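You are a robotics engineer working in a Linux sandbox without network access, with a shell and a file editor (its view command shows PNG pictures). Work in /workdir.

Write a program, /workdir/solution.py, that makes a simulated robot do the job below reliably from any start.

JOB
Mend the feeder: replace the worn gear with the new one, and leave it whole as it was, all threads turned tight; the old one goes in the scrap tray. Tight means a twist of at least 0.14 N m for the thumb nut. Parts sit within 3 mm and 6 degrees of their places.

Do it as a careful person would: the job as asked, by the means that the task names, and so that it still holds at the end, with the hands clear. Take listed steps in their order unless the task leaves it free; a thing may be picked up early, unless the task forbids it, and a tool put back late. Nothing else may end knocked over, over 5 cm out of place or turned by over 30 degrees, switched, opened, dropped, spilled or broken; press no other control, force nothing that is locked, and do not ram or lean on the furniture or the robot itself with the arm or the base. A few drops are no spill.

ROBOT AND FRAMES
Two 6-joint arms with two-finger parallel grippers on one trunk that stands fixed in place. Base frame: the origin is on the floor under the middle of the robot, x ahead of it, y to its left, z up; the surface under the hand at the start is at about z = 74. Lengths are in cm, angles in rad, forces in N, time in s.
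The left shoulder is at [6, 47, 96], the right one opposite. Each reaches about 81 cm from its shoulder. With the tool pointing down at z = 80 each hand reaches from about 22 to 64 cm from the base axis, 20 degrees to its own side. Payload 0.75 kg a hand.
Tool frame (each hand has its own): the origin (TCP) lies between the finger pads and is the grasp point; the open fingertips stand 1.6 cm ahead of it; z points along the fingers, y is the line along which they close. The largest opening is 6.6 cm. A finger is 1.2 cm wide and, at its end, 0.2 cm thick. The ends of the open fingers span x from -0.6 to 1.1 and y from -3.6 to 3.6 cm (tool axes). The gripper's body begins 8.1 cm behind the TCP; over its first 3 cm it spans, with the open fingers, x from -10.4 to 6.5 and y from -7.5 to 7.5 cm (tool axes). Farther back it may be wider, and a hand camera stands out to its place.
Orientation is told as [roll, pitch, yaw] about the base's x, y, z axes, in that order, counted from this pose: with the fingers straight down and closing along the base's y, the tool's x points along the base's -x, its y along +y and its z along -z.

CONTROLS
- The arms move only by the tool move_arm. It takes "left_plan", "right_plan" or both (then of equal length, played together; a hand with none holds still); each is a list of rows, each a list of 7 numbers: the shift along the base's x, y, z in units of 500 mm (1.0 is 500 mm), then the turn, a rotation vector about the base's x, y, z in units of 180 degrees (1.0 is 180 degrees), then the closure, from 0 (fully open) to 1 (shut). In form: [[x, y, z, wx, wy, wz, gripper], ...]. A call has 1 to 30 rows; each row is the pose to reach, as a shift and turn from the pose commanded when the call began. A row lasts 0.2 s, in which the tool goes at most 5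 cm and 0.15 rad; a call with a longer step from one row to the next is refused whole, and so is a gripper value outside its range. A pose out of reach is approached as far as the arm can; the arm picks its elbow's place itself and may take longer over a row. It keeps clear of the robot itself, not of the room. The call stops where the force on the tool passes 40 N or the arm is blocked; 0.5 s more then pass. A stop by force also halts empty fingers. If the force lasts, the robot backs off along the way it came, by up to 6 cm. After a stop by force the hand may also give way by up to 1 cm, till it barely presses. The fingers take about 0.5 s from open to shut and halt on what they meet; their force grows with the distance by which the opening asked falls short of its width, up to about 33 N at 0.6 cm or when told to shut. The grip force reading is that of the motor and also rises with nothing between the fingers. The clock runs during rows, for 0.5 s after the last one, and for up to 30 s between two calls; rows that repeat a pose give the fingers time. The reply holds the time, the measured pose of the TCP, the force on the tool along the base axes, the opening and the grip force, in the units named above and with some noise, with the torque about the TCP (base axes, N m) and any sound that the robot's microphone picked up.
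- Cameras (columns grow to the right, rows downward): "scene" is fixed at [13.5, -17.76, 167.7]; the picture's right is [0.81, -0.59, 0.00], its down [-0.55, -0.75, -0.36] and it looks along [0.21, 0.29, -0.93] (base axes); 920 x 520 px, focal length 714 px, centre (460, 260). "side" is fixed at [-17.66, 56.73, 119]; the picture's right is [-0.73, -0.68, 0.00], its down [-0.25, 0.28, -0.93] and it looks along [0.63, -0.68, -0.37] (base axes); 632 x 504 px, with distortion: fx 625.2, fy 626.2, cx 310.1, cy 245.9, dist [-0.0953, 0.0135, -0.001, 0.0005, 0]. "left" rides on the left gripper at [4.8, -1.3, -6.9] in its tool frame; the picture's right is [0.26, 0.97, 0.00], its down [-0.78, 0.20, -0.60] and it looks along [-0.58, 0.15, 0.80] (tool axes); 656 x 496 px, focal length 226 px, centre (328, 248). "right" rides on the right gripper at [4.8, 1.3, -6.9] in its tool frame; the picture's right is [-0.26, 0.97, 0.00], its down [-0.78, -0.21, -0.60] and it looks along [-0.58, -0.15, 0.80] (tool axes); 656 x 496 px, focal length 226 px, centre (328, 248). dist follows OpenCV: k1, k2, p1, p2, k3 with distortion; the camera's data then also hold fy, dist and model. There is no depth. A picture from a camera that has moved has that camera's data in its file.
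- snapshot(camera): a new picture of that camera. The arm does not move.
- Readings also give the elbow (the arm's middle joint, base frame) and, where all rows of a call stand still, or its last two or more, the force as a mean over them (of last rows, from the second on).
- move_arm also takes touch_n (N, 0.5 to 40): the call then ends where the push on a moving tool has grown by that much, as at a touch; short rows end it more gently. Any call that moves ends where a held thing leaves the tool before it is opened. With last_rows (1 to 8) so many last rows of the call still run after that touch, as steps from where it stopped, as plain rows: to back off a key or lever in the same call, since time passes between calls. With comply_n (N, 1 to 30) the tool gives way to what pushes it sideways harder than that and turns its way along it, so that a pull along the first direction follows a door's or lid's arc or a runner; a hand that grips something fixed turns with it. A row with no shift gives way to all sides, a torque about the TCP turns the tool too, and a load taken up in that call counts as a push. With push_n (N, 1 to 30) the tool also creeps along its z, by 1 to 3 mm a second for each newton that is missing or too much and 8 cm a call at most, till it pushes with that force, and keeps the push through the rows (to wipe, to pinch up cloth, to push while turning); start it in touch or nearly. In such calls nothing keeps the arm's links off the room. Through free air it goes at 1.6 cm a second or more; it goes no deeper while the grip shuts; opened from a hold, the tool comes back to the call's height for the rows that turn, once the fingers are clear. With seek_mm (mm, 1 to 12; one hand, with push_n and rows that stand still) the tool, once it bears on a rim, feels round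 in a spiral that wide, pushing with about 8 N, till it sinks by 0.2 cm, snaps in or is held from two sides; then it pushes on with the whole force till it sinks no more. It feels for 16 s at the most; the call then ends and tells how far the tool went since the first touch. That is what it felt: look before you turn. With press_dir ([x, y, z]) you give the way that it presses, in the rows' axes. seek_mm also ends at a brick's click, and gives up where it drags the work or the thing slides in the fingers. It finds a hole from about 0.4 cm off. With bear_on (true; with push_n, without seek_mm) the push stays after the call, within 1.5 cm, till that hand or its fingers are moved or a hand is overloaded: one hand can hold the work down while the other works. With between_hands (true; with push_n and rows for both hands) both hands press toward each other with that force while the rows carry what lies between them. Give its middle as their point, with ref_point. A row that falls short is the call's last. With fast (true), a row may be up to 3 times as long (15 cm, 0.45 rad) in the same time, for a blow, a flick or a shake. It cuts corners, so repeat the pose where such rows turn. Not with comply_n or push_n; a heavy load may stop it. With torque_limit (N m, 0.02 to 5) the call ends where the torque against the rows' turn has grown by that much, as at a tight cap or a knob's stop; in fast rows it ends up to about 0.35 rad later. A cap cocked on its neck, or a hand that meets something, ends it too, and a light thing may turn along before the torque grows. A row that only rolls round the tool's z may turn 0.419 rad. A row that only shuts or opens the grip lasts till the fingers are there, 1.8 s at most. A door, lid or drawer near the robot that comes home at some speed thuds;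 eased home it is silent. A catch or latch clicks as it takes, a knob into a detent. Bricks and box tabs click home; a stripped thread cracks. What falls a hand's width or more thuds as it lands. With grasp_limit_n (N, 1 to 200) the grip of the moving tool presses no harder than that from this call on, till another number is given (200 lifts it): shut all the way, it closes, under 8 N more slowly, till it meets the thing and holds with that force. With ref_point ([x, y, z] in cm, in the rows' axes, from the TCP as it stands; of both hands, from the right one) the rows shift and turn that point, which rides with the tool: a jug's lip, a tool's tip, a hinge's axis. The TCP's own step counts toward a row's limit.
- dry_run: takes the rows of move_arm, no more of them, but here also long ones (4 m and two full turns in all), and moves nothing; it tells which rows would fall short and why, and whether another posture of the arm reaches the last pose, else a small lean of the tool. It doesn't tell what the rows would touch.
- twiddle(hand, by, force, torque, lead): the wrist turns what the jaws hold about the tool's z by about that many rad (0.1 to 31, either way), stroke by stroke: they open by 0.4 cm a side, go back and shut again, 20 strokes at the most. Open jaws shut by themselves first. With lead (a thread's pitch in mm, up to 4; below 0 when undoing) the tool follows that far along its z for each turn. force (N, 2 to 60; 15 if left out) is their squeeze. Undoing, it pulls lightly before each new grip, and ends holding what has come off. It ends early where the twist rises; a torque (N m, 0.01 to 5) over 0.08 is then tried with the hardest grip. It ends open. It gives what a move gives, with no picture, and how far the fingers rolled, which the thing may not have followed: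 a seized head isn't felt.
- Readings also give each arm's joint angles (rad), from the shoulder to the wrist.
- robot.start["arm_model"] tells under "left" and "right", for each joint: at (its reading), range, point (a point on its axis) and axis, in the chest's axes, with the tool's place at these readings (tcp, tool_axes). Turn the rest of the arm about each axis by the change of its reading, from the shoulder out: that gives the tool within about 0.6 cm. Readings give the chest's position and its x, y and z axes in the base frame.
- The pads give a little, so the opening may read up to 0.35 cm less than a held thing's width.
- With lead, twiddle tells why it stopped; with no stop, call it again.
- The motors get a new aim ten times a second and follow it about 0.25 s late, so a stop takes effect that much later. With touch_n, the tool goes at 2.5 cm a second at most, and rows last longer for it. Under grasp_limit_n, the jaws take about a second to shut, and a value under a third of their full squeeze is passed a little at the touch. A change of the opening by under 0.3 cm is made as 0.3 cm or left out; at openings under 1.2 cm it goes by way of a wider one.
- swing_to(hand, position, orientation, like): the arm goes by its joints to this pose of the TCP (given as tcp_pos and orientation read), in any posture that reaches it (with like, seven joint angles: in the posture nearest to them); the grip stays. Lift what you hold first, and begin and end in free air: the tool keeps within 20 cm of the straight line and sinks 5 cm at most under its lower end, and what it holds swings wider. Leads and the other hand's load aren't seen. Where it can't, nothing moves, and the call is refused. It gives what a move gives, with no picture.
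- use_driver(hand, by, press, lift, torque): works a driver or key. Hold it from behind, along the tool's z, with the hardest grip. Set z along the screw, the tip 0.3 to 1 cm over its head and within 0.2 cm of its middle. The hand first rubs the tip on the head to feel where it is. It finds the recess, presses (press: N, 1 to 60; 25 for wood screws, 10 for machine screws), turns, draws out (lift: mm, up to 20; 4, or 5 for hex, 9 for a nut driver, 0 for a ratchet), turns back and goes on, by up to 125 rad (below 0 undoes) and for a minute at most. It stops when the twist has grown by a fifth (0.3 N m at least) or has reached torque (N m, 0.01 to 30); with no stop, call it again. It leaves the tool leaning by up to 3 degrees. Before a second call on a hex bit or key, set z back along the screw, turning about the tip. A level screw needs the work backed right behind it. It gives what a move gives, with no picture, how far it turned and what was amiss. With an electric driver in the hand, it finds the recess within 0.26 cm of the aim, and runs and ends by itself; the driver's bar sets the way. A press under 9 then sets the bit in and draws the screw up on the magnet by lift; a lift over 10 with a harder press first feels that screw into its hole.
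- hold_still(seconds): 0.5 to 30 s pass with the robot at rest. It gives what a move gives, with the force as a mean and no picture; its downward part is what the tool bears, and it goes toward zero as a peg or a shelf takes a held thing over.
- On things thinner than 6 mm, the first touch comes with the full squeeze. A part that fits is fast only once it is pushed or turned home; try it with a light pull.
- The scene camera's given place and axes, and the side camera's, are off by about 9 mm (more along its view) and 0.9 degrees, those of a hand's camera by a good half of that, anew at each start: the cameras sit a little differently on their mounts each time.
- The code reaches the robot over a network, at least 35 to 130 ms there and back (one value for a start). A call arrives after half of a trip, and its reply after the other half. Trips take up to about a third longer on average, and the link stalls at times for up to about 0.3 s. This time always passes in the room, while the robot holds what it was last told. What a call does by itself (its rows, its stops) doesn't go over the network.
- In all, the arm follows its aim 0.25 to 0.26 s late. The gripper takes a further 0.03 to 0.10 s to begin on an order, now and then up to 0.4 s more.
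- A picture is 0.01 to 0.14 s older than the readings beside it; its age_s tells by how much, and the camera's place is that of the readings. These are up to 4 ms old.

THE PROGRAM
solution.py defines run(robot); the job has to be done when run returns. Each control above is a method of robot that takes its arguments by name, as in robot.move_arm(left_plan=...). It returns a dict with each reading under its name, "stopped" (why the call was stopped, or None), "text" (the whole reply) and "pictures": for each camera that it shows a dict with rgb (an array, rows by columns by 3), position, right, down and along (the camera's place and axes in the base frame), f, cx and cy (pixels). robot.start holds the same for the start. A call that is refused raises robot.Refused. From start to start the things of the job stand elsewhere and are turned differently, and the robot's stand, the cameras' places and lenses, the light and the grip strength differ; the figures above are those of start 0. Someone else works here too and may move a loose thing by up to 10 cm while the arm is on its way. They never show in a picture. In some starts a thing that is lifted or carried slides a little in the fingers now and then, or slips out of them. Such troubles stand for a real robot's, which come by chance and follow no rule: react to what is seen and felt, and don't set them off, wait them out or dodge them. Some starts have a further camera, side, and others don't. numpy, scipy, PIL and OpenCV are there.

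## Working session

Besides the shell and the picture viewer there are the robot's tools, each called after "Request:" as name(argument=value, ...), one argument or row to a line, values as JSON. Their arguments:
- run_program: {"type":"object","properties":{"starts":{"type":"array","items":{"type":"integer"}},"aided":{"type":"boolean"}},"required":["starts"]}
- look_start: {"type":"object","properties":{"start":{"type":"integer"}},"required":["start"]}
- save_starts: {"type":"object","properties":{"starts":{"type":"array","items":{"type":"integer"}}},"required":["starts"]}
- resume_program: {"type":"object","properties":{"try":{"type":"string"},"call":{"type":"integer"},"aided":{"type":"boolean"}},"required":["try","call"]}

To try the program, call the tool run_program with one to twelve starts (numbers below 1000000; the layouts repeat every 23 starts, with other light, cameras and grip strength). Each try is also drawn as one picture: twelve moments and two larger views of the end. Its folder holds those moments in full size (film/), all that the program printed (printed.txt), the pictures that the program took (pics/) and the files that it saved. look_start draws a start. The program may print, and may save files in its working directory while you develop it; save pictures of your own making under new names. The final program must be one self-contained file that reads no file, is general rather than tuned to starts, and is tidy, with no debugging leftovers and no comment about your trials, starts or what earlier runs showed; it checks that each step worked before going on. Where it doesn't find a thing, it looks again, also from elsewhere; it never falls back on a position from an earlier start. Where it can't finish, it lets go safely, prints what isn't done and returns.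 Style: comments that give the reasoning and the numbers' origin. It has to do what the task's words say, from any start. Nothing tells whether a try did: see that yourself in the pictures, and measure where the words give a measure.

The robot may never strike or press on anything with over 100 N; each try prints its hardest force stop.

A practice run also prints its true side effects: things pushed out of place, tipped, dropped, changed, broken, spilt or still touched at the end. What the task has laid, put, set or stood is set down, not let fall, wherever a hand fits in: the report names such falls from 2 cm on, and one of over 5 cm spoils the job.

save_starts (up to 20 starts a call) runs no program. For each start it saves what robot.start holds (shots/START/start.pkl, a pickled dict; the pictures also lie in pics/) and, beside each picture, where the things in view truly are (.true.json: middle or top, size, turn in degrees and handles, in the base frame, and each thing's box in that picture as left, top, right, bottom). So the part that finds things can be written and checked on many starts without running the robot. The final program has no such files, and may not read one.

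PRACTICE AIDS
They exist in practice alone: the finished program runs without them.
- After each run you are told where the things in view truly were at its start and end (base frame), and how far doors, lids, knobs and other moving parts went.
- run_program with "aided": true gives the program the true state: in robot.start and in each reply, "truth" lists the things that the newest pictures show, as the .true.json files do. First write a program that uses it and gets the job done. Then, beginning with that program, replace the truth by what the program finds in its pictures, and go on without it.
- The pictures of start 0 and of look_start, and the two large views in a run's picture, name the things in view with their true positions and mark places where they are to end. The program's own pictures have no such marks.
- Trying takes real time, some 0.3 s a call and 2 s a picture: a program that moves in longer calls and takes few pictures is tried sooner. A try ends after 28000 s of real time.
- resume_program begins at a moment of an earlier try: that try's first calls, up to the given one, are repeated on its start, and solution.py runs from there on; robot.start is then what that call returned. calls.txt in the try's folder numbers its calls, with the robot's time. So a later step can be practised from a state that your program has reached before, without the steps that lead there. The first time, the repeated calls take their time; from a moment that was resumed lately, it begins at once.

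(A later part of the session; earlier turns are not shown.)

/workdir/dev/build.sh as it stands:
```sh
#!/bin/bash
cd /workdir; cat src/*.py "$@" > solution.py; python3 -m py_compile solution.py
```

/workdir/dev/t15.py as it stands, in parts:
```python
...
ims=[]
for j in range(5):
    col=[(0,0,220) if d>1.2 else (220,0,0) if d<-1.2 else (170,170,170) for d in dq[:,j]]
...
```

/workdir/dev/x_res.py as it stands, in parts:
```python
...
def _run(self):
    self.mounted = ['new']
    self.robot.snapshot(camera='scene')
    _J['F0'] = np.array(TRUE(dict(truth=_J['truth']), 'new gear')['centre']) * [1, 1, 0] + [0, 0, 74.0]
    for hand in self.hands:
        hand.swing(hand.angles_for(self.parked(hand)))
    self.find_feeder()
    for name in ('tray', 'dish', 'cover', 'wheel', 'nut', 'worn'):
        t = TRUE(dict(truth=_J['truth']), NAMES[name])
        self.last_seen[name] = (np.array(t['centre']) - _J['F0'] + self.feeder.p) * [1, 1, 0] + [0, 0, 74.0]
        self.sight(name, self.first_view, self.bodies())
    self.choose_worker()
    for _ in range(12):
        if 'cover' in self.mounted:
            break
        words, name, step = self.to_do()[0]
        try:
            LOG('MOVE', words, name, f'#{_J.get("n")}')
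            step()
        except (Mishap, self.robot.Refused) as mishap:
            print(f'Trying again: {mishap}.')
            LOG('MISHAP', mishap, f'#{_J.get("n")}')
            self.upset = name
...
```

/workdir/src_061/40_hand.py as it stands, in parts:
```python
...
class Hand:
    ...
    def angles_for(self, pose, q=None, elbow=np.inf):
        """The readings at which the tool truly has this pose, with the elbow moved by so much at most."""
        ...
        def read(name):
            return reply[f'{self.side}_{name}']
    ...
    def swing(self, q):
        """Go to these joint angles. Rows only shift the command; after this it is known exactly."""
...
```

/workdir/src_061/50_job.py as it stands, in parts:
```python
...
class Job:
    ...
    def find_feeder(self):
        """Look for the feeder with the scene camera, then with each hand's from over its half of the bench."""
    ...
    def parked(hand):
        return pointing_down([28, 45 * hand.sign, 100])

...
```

```bash
cd /workdir; cat src/40_hand.py
```

```text
# ---------------------------------------------------------------- a hand

class Mishap(Exception):
    """A step has not worked, but may when it is begun afresh."""


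class Trouble(Exception):
    """The job can't be finished."""


# Command minus reading, per joint (rad): its mean under the arm's own weight, and the friction's
# dead band to either side of that, as they read when the arm steps to and fro in free air.
SAG = np.array([0.0, -0.023, -0.010, 0.0, 0.0, 0.0])
PLAY = np.array([0.004, 0.016, 0.008, 0.002, 0.003, 0.007])
WRIST = 20.0        # from the TCP back to the wrist's centre
EASY_REACH = 59.3   # from the shoulder to the wrist's centre; the straight arm has 60.5
STRAIGHT = 0.45     # least reading of the elbow, which is straight at 0.21
BENT = 0.2          # least bend of the wrist: rows through a straight one may stall, or end in its mirror posture
TWISTED = 2.0       # most roll of the forearm; beyond it, merely rising can straighten the wrist
TRUNK = 26.0        # a low, upright tool is free beyond this x; the robot's guard of its trunk begins at 21 to 25
CARRY = 11.4        # height of fingertips or a part's foot on the way: the whole feeder is 10 high
STROKE = 2.85       # the wrist rolls this far to either side of its middle
OPENING = 6.7       # opening per unit of closure, with the pads just touching at closure 0.99
ROW_UNITS = np.repeat([50, np.pi], 3)


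class Hand:
    """An arm with its gripper and camera, steered by where the tool truly is.

    The readings are off by joint zero errors, and the camera by its mount. Those are estimated
    (a Kalman filter) from every picture that shows the feeder or the fingers. The state is:
    6 joint offsets, the mount's twist in the tool frame, and a shift of the arm's base.
    """

    def __init__(self, robot, side):
        self.robot, self.side, self.sign = robot, side, 1 if side == 'left' else -1
        model, chest = robot.start['arm_model'][side], np.array(robot.start['chest position'])
        self.joints = [j for j, axis in enumerate(model['axis']) if any(axis)]
        self.zero = np.array(model['at'])[self.joints]
        self.limits = np.array(model['range'])[self.joints] + [0.06, -0.06]
        self.limits[2, 0], self.limits[3], self.limits[4, 0] = STRAIGHT, (-TWISTED, TWISTED), BENT
        self.axes = [unit(model['axis'][j]) for j in self.joints]
        self.pivots = [chest + model['point'][j] for j in self.joints]
        self.home = Pose(chest + model['tcp'], Rotation.from_matrix(np.array(model['tool_axes']).T).as_matrix())
        self.shoulder = self.pivots[1]
        # The left camera's right, down and along in the tool frame; the right camera is its mirror image.
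        axes = np.array([[0.2562, 0.9666, 0], [-0.7755, 0.2055, -0.597], [-0.577, 0.153, 0.8023]])
        axes[[0, 1, 2], [0, 1, 1]] *= self.sign
        self.given_mount = Pose([4.8, -1.3 * self.sign, -6.9], Rotation.from_matrix(axes.T).as_matrix())
        self.forget()
        self.closure, self.heard, self.calibrated = 0.0, set(), False
        self.held = self.grip = self.held_width = None
        self.q = np.array(robot.start[side + '_joint angles'])[self.joints]
        self.take(robot.start)
        self.command = self.q + SAG / 2
        # A picture's data give the read pose too, but for a fixed offset.
        seen = View(robot.start['pictures'][side]).pose @ self.given_mount.inv()
        self.picture_offset = self.chain(self.q)[0].minus(seen)

    # ---- kinematics

    def chain(self, q):
        """The tool's pose at these joint angles, and its twist per joint."""
        pose, axes, pivots = Pose(), [], []
        for axis, pivot, angle in zip(self.axes, self.pivots, q - self.zero):
            axes.append(pose.R @ axis)
            pivots.append(pose @ pivot)
            R = turn(axis * angle)
            pose = pose @ Pose(pivot - R @ pivot, R)
        pose = pose @ self.home
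        return pose, np.r_[np.cross(axes, pose.p - np.array(pivots)).T, np.transpose(axes)]

    def solve(self, pose, q, limits):
        """Joint angles for a pose. At a joint's limit the place goes first and the tool leans."""
        scale = np.array([1, 1, 1, 1.5, 1.5, 1.5])
        low, high = limits.T
        q = np.clip(q, low, high)
        for _ in range(40):
            at, jacobian = self.chain(q)
            damped, miss = np.r_[scale[:, None] * jacobian, 0.03 * np.eye(6)], scale * pose.minus(at)
            step = lsq_linear(damped, np.r_[miss, np.zeros(6)], (low - q, high - q + 1e-9), 'bvls').x
            q = q + step * min(1, 0.3 / (np.abs(step).max() + 1e-9))
            if np.abs(step).max() < 2e-5:
                break
        return q

    def true_pose(self, q, error=None):
        error = self.error if error is None else error
        return self.chain(q + error[:6])[0].shifted(error[12:])

    def angles_for(self, pose, q=None, elbow=np.inf):
        """The readings at which the tool truly has this pose, with the elbow moved by so much at most."""
        q, limits = self.q if q is None else q, np.r_[self.limits[:5], [[-np.inf, np.inf]]]
        limits[2] = np.clip(limits[2], q[2] - elbow, q[2] + elbow)
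        for seed in (q, np.r_[q[:3], 0, 1.3, q[5]]):
            q = self.solve(pose.shifted(-self.error[12:]), seed + self.error[:6], limits + self.error[:6, None])
            q = q - self.error[:6]
            if abs(q[3]) < TWISTED - 0.01:      # else the pose may lie the other way round
                break
        return np.r_[q[:5], np.clip(wrap(q[5]), *self.limits[5])]

    def leaned(self, pose):
        """The pose, leaned about the fingertips till the wrist is within easy reach, and that lean."""
        shoulder = self.shoulder + self.error[12:]
        axis = unit(np.cross(UP, shoulder - pose.p))
        for lean in np.arange(60) * DEG:
            tool = pose.turned(turn(axis * lean), [0, 0, TIP])
            if length(tool @ [0, 0, -WRIST] - shoulder) < EASY_REACH:
                break
        return tool, lean

    def attains(self, pose):
        """Whether the wrist's joints allow this pose."""
        q = self.angles_for(pose)
        return abs(q[5]) < STROKE and length(self.true_pose(q).minus(pose)[3:]) < 3 * DEG

    def near_trunk(self, pose):
        read = self.chain(self.angles_for(pose))[0]
        return min(read.p[0], (read @ [0, 0, -WRIST])[0] + 4) < TRUNK

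    def reaches(self, pose):
        return self.leaned(pose)[1] == 0 and self.attains(pose) and not self.near_trunk(pose)

    def allowed(self, pose):
        """Whether the robot would let the tool come down to this pose. Near the trunk a dry run tells."""
        if not self.near_trunk(pose):
            return True
        origin, above = self.chain(self.command)[0], self.angles_for(pose.shifted(UP * CARRY))
        way = [*np.linspace(self.command, above, 9)[1:], self.angles_for(pose, above)]
        rows = [np.r_[self.chain(q)[0].minus(origin) / ROW_UNITS, self.closure].tolist() for q in way]
        text = self.robot.dry_run(**{self.side + '_plan': rows})['text']
        LOG('DRY', pose.p, 'yaw', pose.yaw / DEG, 'lean', 180 - pose.tilt / DEG, text[:200])  #dbg
        return 'fall short' not in text

    def way_to(self, places):
        """How far places are from the shoulder, seen from above."""
        return np.linalg.norm((places - self.shoulder - self.error[12:])[..., :2], axis=-1)

    def lean_at(self, place):
        return self.leaned(pointing_down(place + UP * (TIP + 1)))[1]

    def camera(self, error=None):
        error = self.error if error is None else error
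        return self.true_pose(self.q, error) @ self.given_mount.plus(error[6:12])

    @property
    def pose(self):
        return self.true_pose(self.q)

    @property
    def point(self):
        """The point of the tool that is steered: the foot of what it holds upright, or else between the fingertips."""
        return self.grip.p if self.held and not self.holds_fallen else np.array([0, 0, TIP])

    @property
    def holds_fallen(self):
        return self.grip.tilt < 150 * DEG

    def height_at(self, pose):
        return (pose @ self.point)[2] - BENCH

    @property
    def height(self):
        return self.height_at(self.pose)

    # ---- readings and their errors

    def forget(self):
        """Before any picture, the errors are only known by their told size."""
        joints, mount, base = np.array([2.5, 1, 1, 3, 3, 3]) * DEG, [0.7] * 3 + [0.4 * DEG] * 3, [1.5, 1.5, 0.4]
        self.error, self.doubt = np.zeros(15), np.diag(np.r_[joints, mount, base] ** 2)

    def widened(self, shift):
        """The doubt of the errors, were the arm also off by about this shift and each joint by 0.3 degrees."""
        return self.doubt + np.diag(np.square([0.3 * DEG] * 6 + [0] * 6 + shift))

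    def take(self, reply):
        """Note a reply. The joint readings are coarse; the TCP's reading gives finer angles."""
        def read(name):
            return reply[f'{self.side}_{name}']
        R = Rotation.from_euler('xyz', read('orientation')).as_matrix() @ TOOL_DOWN
        self.moved_to(self.refined(Pose(read('tcp_pos'), R), np.array(read('joint angles'))[self.joints]))
        self.width, self.stopped = read('width'), reply['stopped']
        self.force = np.array(reply.get(self.side + '_mean force', read('wrist_force')))
        self.twist = -np.array(read('wrist_torque')) @ R[:, 2]      # against turning clockwise
        for line in reply['text'].splitlines():
            if line.startswith('heard'):
                self.heard.update(re.findall('[a-z]+', line))
        self.reply = reply  #dbg
        NOTE(self, reply)  #dbg

    @property
    def bearing(self):
        """The upward force on the tool as the shoulder alone tells it; the elbow's friction drops out."""
        arm = self.chain(self.q)[0] @ [0, 0, -WRIST] - self.shoulder
        return self.force[2] - arm[2] * (self.force[:2] @ arm[:2]) / (arm[:2] @ arm[:2])

    def refined(self, pose, q):
        """Joint angles that suit a pose, read to 0.01 cm and 1 mrad, and these angles, read to 4 mrad."""
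        at, jacobian = self.chain(q)
        J = jacobian / np.r_[[0.01] * 3, [0.001] * 3][:, None]
        miss = pose.minus(at) / np.r_[[0.01] * 3, [0.001] * 3]
        return q + np.linalg.solve(J.T @ J + np.eye(6) / 0.004 ** 2, J.T @ miss)

    def moved_to(self, q):
        """The links bend differently in another posture, so old pictures count for less there."""
        way = length(self.chain(q)[0].p - self.chain(self.q)[0].p) + 3 * abs(q[5] - self.q[5])
        drift = np.r_[np.array([0.01, 0.015, 0.015, 0.03, 0.03, 0.02]) * DEG, np.zeros(6), [0.004] * 3]
        self.doubt = self.doubt + np.diag(drift ** 2) * way
        self.q = q

    def sensitivity(self, measure):
        now = measure(self.error)
        return np.array([measure(self.error + e).minus(now) for e in 1e-4 * np.eye(15)]).T / 1e-4

    def learn(self, measure, fit, floor):
        """Correct the errors so that measure(errors), a pose, comes to what a fit has found."""
        H = self.sensitivity(measure)
        noise = np.linalg.inv(fit.weight + 1e-6 * np.eye(6)) + np.diag(np.square(floor))
        gain = self.doubt @ H.T @ np.linalg.inv(H @ self.doubt @ H.T + noise)
        self.error = self.error + gain @ fit.pose.minus(measure(self.error))
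        self.doubt = (np.eye(15) - gain @ H) @ self.doubt
        self.doubt = (self.doubt + self.doubt.T) / 2

    def look(self):
        view = View(self.robot.snapshot(camera=self.side)['pictures'][self.side])
        self.moved_to(self.refined((view.pose @ self.given_mount.inv()).plus(self.picture_offset), self.q))
        view.pose = self.camera()
        return view

    def in_the_way(self):
        """What rides with the hand and hides things from its camera."""
        riders = [(fingers(self.width), self.pose)]
        return riders + ([(MODEL[self.held], self.pose @ self.grip)] if self.held else [])

    def see_fingers(self, view, within=np.inf):
        """Find the camera's mount from the fingers. False if they don't show, or not that near where they should.

        The camera may sit 1 cm to a side, which makes about 25 px, and several times as far along its view.
        """
        model, tool, camera = fingers(self.width), self.pose, view.pose

        def fitted(depth):
            start = search(view, model, [tool.shifted(camera.R[:, 2] * depth)], (), 50)[0]
            start = Pose(start @ [0, 0, TIP] - tool.R[:, 2] * TIP, tool.R)
            return Fit(view, model, start, tool, [0.7] * 3 + [0.4 * DEG] * 3, reaches=(6, 4, 3, 2, 1.5))

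        fit = max(map(fitted, np.linspace(-3.2, 3.2, 17)), key=attrgetter('share'))
        LOG('fingers', self.side, fit.share, fit.count, fit.pose.minus(tool))  #dbg
        if fit.share < 0.7 or length(fit.pose.p - tool.p) > within:
            return False
        self.learn(lambda e: camera @ self.given_mount.plus(e[6:12]).inv(), fit, [0.02] * 3 + [0.2 * DEG] * 3)
        view.pose = self.camera()
        return True

    def see_fixed(self, view, model, place, others=()):
        """Correct the errors from the feeder, whose place is known. It is sought within twice their deviation."""
        camera, others = view.pose, list(others) + self.in_the_way()

        def shown(error):
            return camera @ self.camera(error).inv() @ place

        def sought(doubt):
            H = self.sensitivity(shown)
            spread = 4 * H @ doubt @ H.T + np.diag(np.square([0.1] * 3 + [0.5 * DEG] * 3))
            scale = view.f / length(place.p - camera.p)
            reach = int(np.clip(scale * np.sqrt(np.trace(spread[:3, :3])), 6, 60))
            starts = [place]
            if reach > 15:      # so far off, the outline's size, turn and parallax differ too
                middle = Pose(place.p + 5 * UP)
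                starts = [middle @ Pose(unit(middle.p - camera.p) * d, turn(UP * a * DEG)) @ middle.inv() @ place
                          for a in (-7, -3.5, 0, 3.5, 7) for d in (-1, 0, 1)]
                starts += [place.shifted(0.9 * way.R[0]) for way in turns(360, 45)]
            start = search(view, model, starts, others, reach)[0]
            self.reach = reach  #dbg
            return Fit(view, model, start, place, spread, others, (6, 5, 4, 3, 2, 1.5) if reach > 15 else (3, 2, 1.5))

        fit = sought(self.doubt)
        # From right over the feeder, 0.85 or more of its outline fits. If less does, the errors were learnt wrongly.
        if fit.share < 0.8 and length((self.pose.p - place.p)[:2]) < 6:
            doubt = self.widened([0.7] * 3)
            wider = sought(doubt)
            LOG('WIDER', fit.share, wider.share)  #dbg
            if wider.share > 0.85:
                fit, self.doubt = wider, doubt
        LOG('fixed', self.side, self.reach, fit.share, fit.count, (fit.pose @ [0, 0, 8] - place @ [0, 0, 8]), fit.pose.minus(place)[3:] / DEG)  #dbg
        if fit.share < 0.6 or fit.count < 50:
            return False
        self.learn(shown, fit, [0.01] * 3 + [0.1 * DEG] * 3)
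        view.pose = self.camera()
        return True

    def see_held(self, view, others):
        """Find how the held part sits. The pads fix it along y; it may have slid or tipped between them."""
        tool, model, others = self.pose, MODEL[self.held], list(others) + [(fingers(self.width), self.pose)]
        expected, axes = tool @ self.grip, np.kron(np.eye(2), tool.R)
        tipping = dict(cover=5, new=3).get(self.held, 1.5) * DEG     # the tilt of the other parts hardly shows
        spinning = 5 * DEG if self.held == 'nut' else 1 * DEG
        spread = axes @ np.diag(np.square([0.4, 0.04, 0.25, 1 * DEG, tipping, spinning])) @ axes.T
        fit = fit_part(view, self.held, [expected], expected, spread, others)
        start = search(view, model, [expected.shifted(tool.R[:, 2] * d) for d in (-0.4, 0, 0.4, 0.8)], others, 14)[0]
        moved = fit_part(view, self.held, [start], expected, spread, others)
        LOG('held', self.held, fit.share, fit.count, (tool.inv() @ fit.pose).minus(self.grip) / np.repeat([1, DEG], 3), '|', moved.share, moved.count, (tool.inv() @ moved.pose).minus(self.grip) / np.repeat([1, DEG], 3))  #dbg
        fit = moved if moved.share > fit.share + 0.02 else fit
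        if fit.share > 0.45:
            self.grip = tool.inv() @ fit.pose

    # ---- motion

    def ended(self, reply):
        """Note how a move has ended. False if it was stopped, which also moves the command to where the arm is."""
        self.take(reply)
        if self.stopped:
            self.command = self.q.copy()
        if self.held and ('left the tool' in (self.stopped or '') or self.width < 0.6 * self.held_width):
            lost, self.held = self.held, None
            raise Mishap(f'the {PARTS[lost].title} slipped out of the fingers')
        return not self.stopped

    def play(self, rows, **options):
        return self.ended(self.robot.move_arm(**{self.side + '_plan': rows}, **options))

    def send(self, commands):
        """Play joint commands as rows, with more put between them to keep under a row's 5 cm and 0.15 rad."""
        waypoints = [self.chain(self.command)[0]]
        for command in commands:
            last = waypoints[-1]
            twist = self.chain(command)[0].minus(last)
            n = max(1, int(np.ceil(max(length(twist[:3]) / 4.5, length(twist[3:]) / 0.14))))
            waypoints += [last.plus(twist * (i + 1) / n) for i in range(n)]
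        for i in range(0, len(waypoints) - 1, 30):
            origin, part = waypoints[i], waypoints[i + 1:i + 31]
            if not self.play([np.r_[pose.minus(origin) / ROW_UNITS, self.closure].tolist() for pose in part]):
                return False
        self.command = np.array(commands[-1])
        return True

    def swing(self, q):
        """Go to these joint angles. Rows only shift the command; after this it is known exactly."""
        like = np.zeros(7)
        like[self.joints] = q
        pose = self.chain(q)[0]
        angles = Rotation.from_matrix(pose.R @ TOOL_DOWN).as_euler('xyz')
        reply = self.robot.swing_to(hand=self.side, position=pose.p.tolist(), orientation=angles.tolist(),
                                    like=like.tolist())
        self.command = q
        return self.ended(reply)

    def travel(self, *poses):
        """Go through free air along straight lines, to within a few millimetres."""
        q, steps = self.q, []
        for pose in poses:
            start, end = q, self.angles_for(pose, q)
            a, b = self.true_pose(start).p, self.true_pose(end).p
            n = max(2, int(np.ceil(max(length(b - a) / 3, np.abs(end - start).max() / 0.12))))
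            for share in np.arange(1, n + 1) / n:
                between = start + (end - start) * share
                before, q = q, self.angles_for(Pose(a + (b - a) * share, self.true_pose(between).R), between)
                steps.append(q + SAG + 0.6 * np.clip((q - before) / 0.003, -1, 1) * PLAY)
        if not self.send(steps + steps[-1:]):
            raise Mishap(f'the {self.side} arm was stopped on its way')
        LOG('ARRIVED', np.abs(self.command - self.q).max(), 'q', self.q)  #dbg
        if np.abs(self.command - self.q).max() > 0.2:       # sag and friction leave 0.05 rad
            self.relax()
            raise Mishap(f'the {self.side} arm was held back on its way')

    def step(self, goal, rise):
        """Rise by so much (sink, if below 0) while the steered point is brought over its place in `goal`.

        The wrist has the least friction, so it takes out the last 0.15 cm, and the lean that this
        leaves is put up with to 1 degree. Errors are taken out by 0.6 per step, as joints slip in
        jerks. Where the base or the shoulder has to turn round, its command skips the dead band.
        A nearly straight elbow is kept almost still, since for each millimetre of reach it moves the
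        hand up or down by seven. Rows would bend it all the same, so the joints are then told directly.
        """
        now, point = self.pose, self.point
        aim = self.true_pose(self.angles_for(goal.shifted(UP * (self.height + rise - self.height_at(goal)))))
        miss, spin = 0.6 * (goal @ point - now @ point)[:2], 0.6 * aim.minus(now)[3:]
        coarse = beyond(miss, 0.6 * 0.15)
        R = turn(np.r_[beyond(spin[:2], 0.6 * DEG), beyond(spin[2:], 0.15 * DEG)])
        elbow = np.interp(self.q[2], [0.55, 0.8, 1.2], [0.002, 0.012, 0.1])
        way = self.angles_for(now.turned(R, point).shifted(np.r_[coarse, rise]), elbow=elbow) - self.q
        wrist = self.chain(self.q + self.error[:6])[1][:, 3:5]
        lever = wrist[:3] + np.cross(wrist[3:].T, now.R @ point).T
        way[3:5] += np.linalg.solve(lever[:2], miss - coarse)
        wish = [np.sign(way[0]) * (abs(way[0]) > 0.0007), -np.sign(rise), 0, 0, 0, 0]
        lacking = SAG + 0.6 * PLAY * wish - (self.command - self.q)
        slack = np.where(lacking * wish > 0, lacking, 0)
        rows = max(1, int(abs(rise) / 0.3))
        commands = [self.command + slack + way * (i + 1) / rows for i in range(rows)]
        done = self.swing(commands[-1]) if self.q[2] < 0.6 else self.send(commands)
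        STATE(self, '   step', goal)  #dbg
        # The shoulder pushes with 0.6 N for each mrad of lead. With far less, the robot has held the rows back.
        if (self.command - self.q)[1] > 0.02 + 0.002 * max(self.bearing, 0):
            LOG('NOTE held back')  #dbg
            self.relax()
            return False
        return done

    def slide(self, goal, pace=0.3, limit=7.0, until=None):
        """Go straight up or down to a pose. False if more than `limit` N resist; free air reads up to 5."""
        way = np.sign(self.height_at(goal) - self.height)
        for _ in range(60):
            rest = way * (self.height_at(goal) - self.height)
            if rest < 0.1 or until in self.heard:
                return True
            if not self.step(goal, way * min(rest, pace)) or -way * self.bearing > limit:
                break
        return False

    def rise(self, by, limit=12.0):
        return self.slide(self.pose.shifted(UP * by), 0.45, limit)

    def settle(self, goal, within=0.07):
        """Take out what is left of the error. Near full stretch a step may overshoot by 0.6 cm in height.

        Where the height is good, a slight sinking keeps the shoulder's friction one way.
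        """
        for attempt in range(12):
            miss = goal @ self.point - self.pose @ self.point
            level = abs(miss[2]) < 0.17 + 0.01 * attempt
            if level and length(miss[:2]) < within + 0.01 * attempt or self.bearing > 8:
                return
            self.step(goal, -0.02 if level else 0.7 * miss[2])

    def feel(self, wide):
        """Let the robot feel round for the hole in a spiral so many mm wide, and push the load down into it."""
        down = self.chain(self.angles_for(self.pose.shifted(-UP)))[0].p - self.chain(self.q)[0].p
        self.play([[0] * 6 + [self.closure]] * 2, push_n=10, seek_mm=wide, press_dir=unit(down).tolist())
        STATE(self, 'felt')  #dbg
        self.relax()

    def relax(self):
        """Put every joint's command in the middle of its dead band: the tool then pushes nowhere."""
        self.swing(self.q + SAG)

    def set_opening(self, width):
        self.closure = float(np.clip(0.99 - width / OPENING, 0, 1))
        self.send([self.command] * 2)

    def roll(self, angle):
        """Turn the last joint alone, in rows of under 0.419 rad; more than 0 is anticlockwise from above."""
        calls = int(np.ceil(abs(angle) / 3))
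        for _ in range(calls):
            part = self.sign * angle / calls
            n, axis = int(np.ceil(abs(part) / 0.4)), self.chain(self.command)[1][3:, 5]
            rows = [[0, 0, 0, *(axis * part * (i + 1) / n / np.pi), self.closure] for i in range(n)]
            if not self.play(rows):
                raise Mishap(f'the {self.side} wrist was stopped')
            self.command = self.command + [0, 0, 0, 0, 0, part]

    @property
    def rolled(self):
        return self.sign * self.q[5]
```

```bash
cd /workdir; cat src/20_models.py; cat runs/061_start2074/printed.txt; ls runs/061_start2074 runs/064_start2074; cat runs/064_start2074/printed.txt; cat runs/064_start2074/log.txt | tail
```

```text
# ---------------------------------------------------------------- the things
# Sizes are in cm, measured in close pictures. Each body has its origin in the middle of its foot.
# The feeder's origin is on its shaft; the stud for the nut is on its -y side.

BENCH = 74.0
FLOOR = 0.4     # of the tray and of the dish, over the bench
POST = 3.3      # from the shaft to the two posts that bear the cover
TIP = 1.6       # the fingertips stand this far ahead of the TCP

Holder = namedtuple('Holder', 'inner outer rim')    # from its middle to a wall's two faces, and the wall's height
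HOLDERS = dict(tray=Holder(4.6, 5.0, 2.2), dish=Holder(4.0, 4.25, 1.2))


def open_box(stuff, name):
    """Four walls. The floor is left thin, lest it hide a part that is at first sought on the bench's level."""
    inner, outer, rim = HOLDERS[name]
    walls = [box((inner, outer), outer, (0, rim)) @ turn(UP * k * np.pi / 2) for k in range(4)]
    return [Solid(stuff, points) for points in (box(outer, outer, (0, 0.02)), *walls)]


FRAME = [Solid('blue', box(3.2, 3.2, (0, 2.1), 0.27)),
         Solid('blue', box(1.17, 5.41, (0, 0.41))),
         Solid('motor', box(2.0, 2.0, (2.1, 4.4), 0.2), sharp=False),
         Solid('red', box(2.285, 4.185, (4.4, 4.99), 0.125)),
         Solid('red', lathe([(0.56, 5), (0.56, 7.19)], y=POST, sides=16)),
         Solid('red', lathe([(0.56, 5), (0.56, 7.19)], y=-POST, sides=16)),
         Solid('lever', box((-4.49, 1.5), (2.06, 2.64), (5.15, 5.5))),
         Solid('idler', lathe([(0.65, 5.2), (0.65, 6.3)], y=1.9, sides=12), sharp=False),
         Solid('tube', box((1.2, 3.6), (0.7, 1.5), (5.0, 5.9)), sharp=False),
         Solid('steel', lathe([(0.25, 5.0), (0.25, 9.15), (0.1, 9.45)], sides=12), sharp=False),
         Solid('steel', lathe([(0.24, 7.2), (0.24, 8.77), (0.1, 8.97)], y=-POST, sides=12), sharp=False),
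         Solid('steel', lathe([(0.24, 7.2), (0.24, 7.7), (0.1, 7.9)], y=POST, sides=12), sharp=False)]

MODEL = dict(
    wheel=[Solid('white', lathe([(1.55, 0), (1.55, 0.9)])),
           Solid('white', lathe([(1.46, 0.9), (1.46, 1.42), (1.28, 1.6)])), Ring(1.46, 1.42),
           Ring(1.53, 0, lobes=0.07, looks=-1)] + 3 * [Ring(0.29, 0, looks=-1)],    # the bore tells most
    nut=[Solid('metal', lathe([(0.65, 0), (0.65, 0.42)])),
         Solid('metal', lathe([(1.06, 0.42), (1.06, 1.4)])), Ring(0.345, 1.4), Ring(1.015, 1.4, lobes=0.05),
         Ring(0.345, 0, looks=-1), Ring(0.63, 0, looks=-1), Ring(1.015, 0.42, lobes=0.05, looks=-1)],
    cover=[Solid('yellow', box(1.7, 4.2, (0, 0.8)))] + [Ring(0.295, 0.8, y) for y in (-POST, 0, POST)],
    worn=[Solid('iron', lathe([(1.015, 0), (1.015, 0.88)])), Solid('iron', lathe([(0.795, 0.88), (0.795, 1.98)]))],
    new=[Solid('brass', lathe([(1.0, 0.05), (1.0, 0.88)])),
         Solid('brass', lathe([(0.795, 0.88), (0.795, 1.95), (0.765, 2.0)])), Ring(0.344, 2.0), Ring(0.765, 2.0),
         Ring(0.344, 0, looks=-1)],
    tray=open_box('red', 'tray'),
    dish=open_box('grey', 'dish'))

# seat: where the part's foot belongs on the feeder. entry: the tip of the pin that it goes on.
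# rests: the height at which it lies when merely put on. tips: the fingertips' height over its foot.
# width: what the fingers read on it. opening: room for them round it, short of the feeder's pieces.
Part = namedtuple('Part', 'title seat entry rests tips width opening')
PARTS = dict(wheel=Part('feed wheel', (0, 0, 8.4), 9.45, 8.5, 0.3, 3.07, 4.4),
             nut=Part('thumb nut', (0, -POST, 8.0), 8.97, 8.5, 0.5, 2.05, 3.2),
             cover=Part('cover', (0, 0, 7.2), 9.45, 7.2, 0.15, 3.32, 4.8),
             worn=Part('worn gear', (0, 0, 5.0), 9.45, 5.0, 1.3, 1.48, 2.6),
             new=Part('new gear', (0, 0, 5.0), 9.45, 5.0, 1.3, 1.48, 2.8))


def solids(model):
    return [piece for piece in model if isinstance(piece, Solid)]


def middle_of(model):
    return np.mean([piece.points.mean(0) for piece in solids(model)], axis=0)


def radius_of(model):
    return np.linalg.norm(model[0].points[:, :2], axis=1).max()


# The tilts, in degrees, at which a fallen part can rest. A gear lies on its teeth or sinks 13 degrees onto its hub;
# the nut can also lean on the rims of its boss and its knob.
FALLEN = dict(wheel=(90, 180), nut=(46, 90, 180), worn=(96, 180), new=(96, 180))
PROPPED = dict(wheel=(28, 152), worn=(28,), new=(28,))      # with one side on the dish's rim


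# Log brightness of the round parts against the bench's, in scene pictures, with 0.15 or so to spare.
SHADES = dict(wheel=(0.05, np.inf), nut=(-0.7, np.inf), worn=(-np.inf, -0.35), new=(-0.9, np.inf))


def lowest(name, pose):
    return min((pose @ piece.points)[:, 2].min() for piece in solids(MODEL[name]))


def highest(name, pose):
    return max((pose @ piece.points)[:, 2].max() for piece in solids(MODEL[name]))


def gap_between(points, bodies):
    """How far points keep from these bodies; floors and feet don't count."""
    return min((piece.gap(pose.inv() @ points) for model, pose in bodies
                for piece in solids(model) if piece.points[:, 2].max() > FLOOR), default=np.inf)


def grounded(name, R):
    """A part in this attitude that touches the ground, with its middle over the origin."""
    return Pose(-R @ middle_of(MODEL[name]) * [1, 1, 0] - UP * lowest(name, Pose(R=R)), R)


def resting(name, tilt, heading):
    return grounded(name, turn(UP * heading) @ turn([0, tilt, 0]))


def fingers(opening):
    """Both fingers in the tool frame: the wedge at each tip, and the bulge behind it."""
    h, pieces = opening / 2, []
    for side in (1, -1):
        tip = [(x, h + y, TIP) for x in (-0.164, 0.825) for y in (0.002, 0.169)]
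        back = [(-1.068, h + 0.245, -1), (1.52, h + 0.169, -1), (1.349, h + 1.303, -1), (-1.068, h + 1.303, -1)]
        rest = back + [(x, h + y, -5) for x in (-2.5, 2.4) for y in (0.3, 3.6)] + [(1.8, h + 3.0, -2.6)]
        pieces += [Solid('finger', np.array(tip + back) * [1, side, 1]),
                   Solid('finger', np.array(rest) * [1, side, 1], sharp=False)]
    return pieces


def gripper_points(opening):
    """Points on what may strike things: the gripper's body, the camera, the fingertips' way and their backs."""
    points = [(x, y, -8.1) for x in np.linspace(-10.4, 6.5, 12) for y in np.linspace(-7.5, 7.5, 11)]
    points += [(x, y, z) for x in (-11.5, 7) for y in np.linspace(-7.5, 7.5, 11) for z in (-11.1, -14)]    # wider there
    points += [(x, y, -5.4) for x in (3, 5, 7) for y in np.linspace(-3.3, 3.3, 5)]
    points += [(x, y, TIP) for x in (-0.2, 0.3, 0.8) for y in np.linspace(-opening / 2, opening / 2, 11)]
    for back in np.linspace(0, 7, 11):
        y = opening / 2 + np.interp(back, [0, 2.6, 4.2, 6.6], [0.17, 1.3, 3.0, 3.6])
        points += [(0.3 + x * (0.5 + 0.3 * back), side * y, TIP - back) for x in (-1, 0, 1) for side in (-1, 1)]
    return np.array(points)
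Trying again: the cover is not where it was.
Trying again: the fingers came down on something at the cover.
Trying again: the fingers came down on something at the cover.
Trying again: the fingers came down on something at the cover.
Trying again: the fingers came down on something at the cover.
Trying again: the cover is not where it was.
Trying again: the cover is not to be seen.
Trying again: there is no room for the gripper at the cover.
Trying again: the fingers came down on something at the cover.
Trying again: the fingers came down on something at the cover.
Trying again: the fingers came down on something at the cover.
Trying again: the cover is not where it was.
Trying again: the cover is not to be seen.
Trying again: there is no room for the gripper at the cover.
Trying again: the fingers came down on something at the cover.
Trying again: the fingers came down on something at the cover.
Trying again: the fingers came down on something at the cover.
Not finished: all tries to get clear of the cover have failed.
Not done: get clear of the cover; put on the cover; put on the thumb nut; fasten the thumb nut; put on the feed wheel; fasten the feed wheel
runs/061_start2074:
calls.txt
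film
film.png
pics
printed.txt
solution.py

runs/064_start2074:
calls.txt
film
film.png
k001_scene.pkl
log.txt
pics
printed.txt
solution.py
Traceback (most recent call last):
  File "solution.py", line 2003, in run
    _real_run(robot)
    ~~~~~~~~~^^^^^^^
  File "solution.py", line 1966, in run
    job.run()
    ~~~~~~~^^
  File "solution.py", line 1985, in _run
    self.last_seen[name] = (np.array(t['centre']) - _J['F0'] + self.feeder.p) * [1, 1, 0] + [0, 0, 74.0]
                                     ~^^^^^^^^^^
TypeError: 'NoneType' object is not subscriptable
PIC k001_scene
feeder 0.78 [42.25 -1.55 74.  ] -0.46
```

```bash
cd /workdir; python3 - <<'E'
s=open('dev/x_res.py').read()
s=s.replace("""        self.last_seen[name] = (np.array(t['centre']) - _J['F0'] + self.feeder.p) * [1, 1, 0] + [0, 0, 74.0]
""","""        LOG('truth', name, t)
        self.last_seen[name] = (np.array(t['centre']) - _J['F0'] + self.feeder.p) * [1, 1, 0] + [0, 0, 74.0] if t else self.feeder.p
""")
s=s.replace("""    for hand in self.hands:
        hand.swing(hand.angles_for(self.parked(hand)))
    self.find_feeder()
""","""    for hand in self.hands:
        hand.swing(hand.angles_for(self.parked(hand)))
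    self.find_feeder()
    LOG('ALL', _J['truth'])
""")
s=s.replace("range(12)","range(5)")
open('dev/x_res.py','w').write(s)
E
dev/build.sh dev/x_res.py; sed -n 395,410p runs/061_start2074/calls.txt | cut -c1-200
```

```text
395 464.3 s move_arm
396 465.1 s move_arm
397 465.9 s move_arm
398 466.7 s move_arm
399 467.5 s move_arm
400 469.1 s move_arm
401 469.8 s swing_to
402 474.8 s move_arm
403 475.6 s swing_to
404 475.7 s snapshot
405 484.6 s dry_run
406 485.5 s move_arm
407 491.1 s move_arm
408 491.9 s swing_to
409 492.0 s snapshot
410 492.5 s dry_run
```

Request:
resume_program(
  try="061_start2074",
  call=403,
  aided=true,
)

```text
start 2074: the program ran to its end; ended at 564 s after 56 calls; force stops 0; side effects: none; picture: runs/065_start2074/film.png
truly, at the start (base frame, cm): new gear middle [27.4, 14.5, 75.4], turned -111.0 degrees; feeder cover middle [41.0, 0.0, 81.6], turned -90.0 degrees; thumb nut middle [41.0, -3.3, 82.7], turned -90.0 degrees; feed wheel middle [41.0, 0.0, 83.2], turned -90.0 degrees; worn gear middle [41.0, 0.0, 80.0], turned -90.0 degrees; scrap tray top [40.6, -13.6, 74.4], turned -106.0 degrees; spares dish middle [27.4, 14.5, 74.6], turned -111.0 degrees; scrap tray middle [40.6, -13.6, 75.1], turned -106.0 degrees; blue fuse middle [37.5, 30.2, 75.8], turned -90.0 degrees; terminal block middle [43.0, 30.2, 75.8], turned -90.0 degrees; feeder leaflet middle [61.7, -0.4, 87.3], turned -90.0 degrees; red fuse middle [37.5, 35.8, 75.8], turned -90.0 degrees; module stand middle [43.0, 33.0, 74.7], turned -90.0 degrees; memory card middle [48.5, 33.0, 76.2], turned -90.0 degrees; terminal block middle [43.0, 35.8, 75.8], turned -90.0 degrees
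truly, at the end (base frame, cm): new gear middle [41.0, 0.0, 80.0], turned -110.0 degrees; feeder cover middle [22.2, -11.9, 74.4], turned -85.0 degrees; thumb nut middle [28.8, 2.5, 74.7], turned 84.0 degrees; feed wheel middle [29.6, -3.5, 74.8], turned -91.0 degrees; worn gear middle [40.6, -13.5, 75.4], turned -100.0 degrees; scrap tray top [40.6, -13.6, 74.4], turned -106.0 degrees; scrap tray middle [40.6, -13.6, 75.1], turned -106.0 degrees; fan bridge middle [27.0, 54.0, 74.7], turned -87.0 degrees; red fuse middle [37.5, 35.8, 75.8], turned -90.0 degrees; spares dish middle [27.4, 14.5, 74.6], turned -111.0 degrees; blue fuse middle [37.5, 30.2, 75.8], turned -90.0 degrees; terminal block middle [43.0, 35.8, 75.8], turned -90.0 degrees; printer controller middle [43.5, 54.0, 76.5], turned -90.0 degrees; terminal block middle [43.0, 30.2, 75.8], turned -90.0 degrees; module stand middle [43.0, 33.0, 74.7], turned -90.0 degrees; memory card middle [48.5, 33.0, 76.2], turned -90.0 degrees
Trying again: the fingers came down on something at the cover.
Trying again: the fingers came down on something at the cover.
```

```bash
cd /workdir; cp dev/final_061.py solution.py; grep -v '^truth\|^ALL' runs/065_start2074/log.txt | cut -c1-330; ls runs/065_start2074
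```

```text
PIC k001_scene
feeder 0.78 [42.25 -1.55 74.  ] -0.46
sight tray ['0.84 [ -0.37 -13.7 ]', '0.39 [ -1.   -13.52]', '0.22 [ -1.51 -17.51]', '0.18 [ -1.64 -19.21]']
sight dish ['0.63 [-13.62  14.75]', '0.62 [-13.71  14.53]', '0.62 [-13.71  14.53]', '0.30 [-17.57   6.29]', '0.28 [-20.1  -12.01]']
sight cover ['0.89 [-18.97 -12.03]', '0.31 [-19.59  -7.64]']
      TRUE cover [-18.8 -11.9   0. ] est-true [-0.17 -0.13  0.  ] yaw -85.00 tilt 0 est tilt 0.00
sight wheel ['0.74 [-11.54  -3.45]', '0.68 [-12.5    2.06]', '0.52 [ -0.59 -14.04]', '0.49 [ -0.87 -13.72]', '0.33 [  2.41 -19.22]']
      TRUE wheel [-11.4  -3.5  -0. ] est-true [-0.14  0.05  0.  ] yaw -91.00 tilt 0 est tilt 0.00
sight nut ['0.77 [-12.38   2.46]', '0.77 [-12.38   2.46]', '0.76 [ -0.5  -13.57]', '0.76 [ -0.49 -13.57]', '0.41 [-19.32 -17.6 ]']
      TRUE nut [-12.2    2.5    0.01] est-true [-0.18 -0.04 -0.01] yaw 84.00 tilt 0 est tilt 0.00
sight worn ['0.84 [ -0.42 -13.6 ]', '0.84 [ -0.41 -13.6 ]', '0.46 [  2.8  -19.76]', '0.43 [-19.27 -17.69]', '0.28 [-12.22   1.76]']
      TRUE worn [ -0.4  -13.5    0.41] est-true [-0.08 -0.09 -0.01] yaw -100.00 tilt 0 est tilt 0.00
ARRIVED 0.03 q [0.98 0.73 0.92 0.   1.49 0.98]
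fingers right 1.00 114 [-0.02  0.53  0.56 -0.    0.    0.01]
fixed right 60 0.91 146 [-0.96  1.21 -0.07] [-0.78 -0.85 -1.88]
PIC k002_calib
fingers right 0.96 97 [-0.03 -0.01  0.07  0.    0.    0.  ]
ARRIVED 0.03 q [ 0.99  0.86  0.85 -0.01  1.44  1.02]
fixed right 6 0.94 130 [-0.03 -0.05  0.07] [ 0.32 -0.35 -0.16]
PIC k003_calib
WORKER right [('left', np.float64(63.3), False), ('right', np.float64(58.6), True)]
MOVE put on cover #11
DRY [ 23.95 -13.83  75.61] yaw -84.85 lean 24.00 every row is in reach
stance cover yaw -84.85 lean 24.00 to axis 24.00 room -0.24 cost 34.99
ARRIVED 0.01 q [0.96 0.55 1.78 0.36 1.08 2.25]
fixed right 10 0.00 0 [-1.21 -3.22 -5.65] [-11.38  17.26  -7.43]
PIC k004_cover_pick_up
   way cover 0 13.64 0 0.29 164 0.28 0 0 [ 23.08 -13.3   74.51] 0.32
   way cover 0 5.06 0 0.90 180 0.90 0 0 [ 23.16 -13.16  74.69] 0.35
   way cover 0 6.55 0 0.69 175 0.76 0 0 [ 23.04 -13.21  74.49] 1.32
   way cover 0 6.56 0 0.67 176 0.77 0 0 [ 23.04 -13.21  74.49] 1.33
spot cover 1.79 tilt 0.00 [-19.08 -11.62   0.29] moved [-0.11  0.42  0.29]
      TRUE cover [-18.8 -11.9   0. ] est-true [-0.28  0.28  0.29] yaw -85.00 tilt 0 est tilt 0.00
DRY [ 23.84 -13.41  75.9 ] yaw -84.50 lean 24.00 every row is in reach
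   step #18 p [-18.93 -12.02   3.78] off [ 0.13 -0.16] lean [22.8 -0.5] B 2.2 F [0 0] tw -0.05 w 4.74 q2 1.78 lead [-4 -3 -7  5  7 -2]
   step #19 p [-19.17 -12.18   3.18] off [-0.11 -0.32] lean [23.4  0. ] B 2.5 F [-2 -3] tw 0.01 w 4.74 q2 1.78 lead [ 2 -8 -6  9 -3 -7]
   step #20 p [-19.1  -11.94   2.73] off [-0.03 -0.07] lean [23.3 -0.6] B 2.4 F [-2 -3] tw -0.04 w 4.74 q2 1.78 lead [  3  -4 -10   4   2  -6]
   step #21 p [-19.07 -11.95   2.15] off [-0.01 -0.08] lean [23.3 -0.6] B 2.8 F [-2 -4] tw -0.09 w 4.74 q2 1.78 lead [  4  -6 -12   3   4  -7]
fixed right 11 0.00 0 [-1.13 -4.13 -7.54] [-14.1   23.38 -10.7 ]
PIC k005_cover_pick_up
   way cover 0 16.76 0 0.21 200 0.24 0 0 [ 23.3  -13.09  74.8 ] 0.12
   way cover 0 4.41 0 0.83 221 0.89 0 0 [ 23.22 -13.18  74.67] 1.03
   way cover 0 7.70 0 0.47 220 0.63 0 0 [ 23.14 -13.17  74.65] 0.49
   way cover 0 5.06 0 0.99 220 0.91 0 0 [ 23.19 -13.19  74.64] 0.66
spot cover 1.90 tilt 0.00 [-19.06 -11.64   0.24] moved [ 0.03 -0.02 -0.05]
      TRUE cover [-18.8 -11.9   0. ] est-true [-0.26  0.26  0.24] yaw -85.00 tilt 0 est tilt 0.00
DRY [ 23.86 -13.43  75.85] yaw -84.50 lean 24.00 every row is in reach
   step #24 p [-19.09 -11.93   1.9 ] off [-0.06 -0.04] lean [23.2 -0.5] B 2.9 F [-2 -4] tw -0.04 w 4.74 q2 1.78 lead [  4  -4 -12   2   1  -9]
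   step #25 p [-19.12 -11.96   1.57] off [-0.09 -0.08] lean [23.2 -0.3] B 2.8 F [-3 -5] tw -0.11 w 4.74 q2 1.78 lead [  3  -5 -12   3  -2 -10]
   step #26 p [-19.12 -11.97   1.34] off [-0.08 -0.09] lean [23.2 -0.3] B 6.4 F [-3 -8] tw -0.18 w 4.73 q2 1.78 lead [  3  -3 -12   4  -7 -10]
   step #27 p [-19.08 -11.98   1.32] off [-0.04 -0.1 ] lean [23.2 -0.3] B 12.5 F [-5 -9] tw -0.23 w 4.66 q2 1.78 lead [  4   4 -12   6 -16  -6]
MISHAP the fingers came down on something at the cover #27
MOVE get clear of cover #27
   step #28 p [-18.76 -11.6    1.77] off [0.32 0.38] lean [22.4 -1.3] B -4.3 F [ 2 -1] tw 0.05 w 4.74 q2 1.77 lead [  4 -30 -11   3   3  -1]
   step #29 p [-18.81 -11.55   2.41] off [0.27 0.43] lean [22.5 -1.4] B -4.1 F [2 2] tw -0.00 w 4.74 q2 1.78 lead [  4 -31  -6   1   4   2]
ARRIVED 0.03 q [0.96 0.41 1.73 0.34 1.24 2.3 ]
MOVE find cover #31
ARRIVED 0.01 q [ 0.16 -0.49  2.22 -0.02  1.38  0.2 ]
PIC k006_scene
gone []
sight dish ['0.71 [-13.63  14.72]', '0.70 [-13.71  14.53]', '0.70 [-13.71  14.53]', '0.42 [-1.67 31.8 ]', '0.42 [-1.66 31.8 ]']
sight cover ['0.74 [-18.97 -12.03]', '0.31 [-19.6  -7.6]']
      TRUE cover [-18.8 -11.9   0. ] est-true [-0.17 -0.13  0.  ] yaw -85.00 tilt 0 est tilt 0.00
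MOVE put on cover #34
DRY [ 23.9  -13.33  75.61] yaw 95.14 lean 24.00 every row is in reach
stance cover yaw 95.14 lean 24.00 to axis 24.00 room -0.24 cost 38.04
ARRIVED 0.01 q [ 0.96  0.56  1.76  0.36  1.09 -0.88]
fixed right 10 0.00 0 [0. 0. 0.] [ 0. -0. -0.]
PIC k007_cover_pick_up
   way cover 0 13.66 0 0.27 180 0.23 0 0 [ 23.21 -13.07  74.56] 0.13
   way cover 0 5.25 0 0.97 181 0.72 0 0 [ 23.23 -13.04  74.57] 0.46
   way cover 0 5.26 0 0.97 181 0.72 0 0 [ 23.23 -13.04  74.58] 0.42
   way cover 0 5.25 0 0.97 181 0.72 0 0 [ 23.23 -13.04  74.57] 0.45
spot cover 1.70 tilt 0.00 [-19.02 -11.49   0.17] moved [-0.05  0.54  0.17]
      TRUE cover [-18.8 -11.9   0. ] est-true [-0.22  0.41  0.17] yaw -85.00 tilt 0 est tilt 0.00
DRY [ 23.85 -12.78  75.78] yaw 95.70 lean 24.00 every row is in reach
   step #41 p [-18.89 -11.48   3.75] off [ 0.16 -0.25] lean [22.8 -0.6] B 2.0 F [ 1 -1] tw -0.02 w 4.74 q2 1.76 lead [ 4 -4 -6  6  5 -8]
   step #42 p [-19.09 -11.45   3.22] off [-0.05 -0.22] lean [23.1 -0.5] B 2.0 F [-2 -4] tw -0.04 w 4.74 q2 1.76 lead [  4  -4 -10   6   4  -6]
   step #43 p [-19.27 -11.56   2.58] off [-0.23 -0.33] lean [23.5  0. ] B 1.8 F [-4 -6] tw -0.01 w 4.74 q2 1.76 lead [  3  -9 -10   7  -6 -10]
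   step #44 p [-19.17 -11.38   2.07] off [-0.12 -0.14] lean [23.5 -0.1] B 2.0 F [-4 -5] tw -0.02 w 4.74 q2 1.75 lead [  3 -10 -10   5  -7  -4]
fixed right 10 0.00 0 [0. 0. 0.] [0. 0. 0.]
PIC k008_cover_pick_up
   way cover 0 -4.67 0 0.27 213 0.20 0 0 [ 22.64 -13.07  74.66] 0.20
   way cover 0 5.29 0 0.96 212 0.78 0 0 [ 23.24 -13.    74.58] 0.67
   way cover 0 7.20 0 0.53 216 0.50 0 0 [ 23.36 -13.    74.64] 0.44
   way cover 0 5.30 0 0.96 212 0.78 0 0 [ 23.24 -13.    74.58] 0.66
spot cover 1.74 tilt 0.00 [-19.01 -11.45   0.18] moved [0.01 0.03 0.01]
      TRUE cover [-18.8 -11.9   0. ] est-true [-0.21  0.45  0.18] yaw -85.00 tilt 0 est tilt 0.00
DRY [ 23.87 -12.75  75.79] yaw 95.74 lean 24.00 every row is in reach
   step #47 p [-18.94 -11.03   1.82] off [0.1  0.17] lean [22.9 -0.9] B 2.2 F [-2 -2] tw -0.03 w 4.74 q2 1.75 lead [ 3 -7 -9  2  3 -4]
   step #48 p [-19.05 -11.2    1.52] off [-0.02  0.  ] lean [23.2 -0.5] B 1.9 F [-3 -5] tw -0.06 w 4.74 q2 1.75 lead [  3  -7 -10   1   2  -9]
   step #49 p [-19.02 -11.19   1.37] off [0.01 0.01] lean [23.1 -0.5] B 5.1 F [-1 -4] tw -0.16 w 4.74 q2 1.75 lead [  3  -3 -12   1   1  -9]
   step #50 p [-19.   -11.19   1.36] off [0.03 0.01] lean [23.1 -0.5] B 10.2 F [-3 -6] tw -0.17 w 4.69 q2 1.75 lead [  4   4 -12   2  -4 -13]
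MISHAP the fingers came down on something at the cover #50
MOVE get clear of cover #50
   step #51 p [-18.83 -10.96   1.91] off [0.17 0.23] lean [22.6 -1. ] B -4.8 F [1 1] tw -0.02 w 4.74 q2 1.75 lead [  3 -29 -10   3   4  -8]
   step #52 p [-18.77 -10.8    2.56] off [0.23 0.39] lean [22.4 -1.4] B -4.5 F [4 4] tw -0.02 w 4.74 q2 1.75 lead [  3 -29  -7   0   9  -3]
ARRIVED 0.03 q [ 0.97  0.42  1.7   0.34  1.25 -0.82]
calls.txt
film
film.png
k001_scene.pkl
k002_calib.pkl
k003_calib.pkl
k004_cover_pick_up.pkl
k005_cover_pick_up.pkl
k006_scene.pkl
k007_cover_pick_up.pkl
k008_cover_pick_up.pkl
log.txt
pics
printed.txt
solution.py
```

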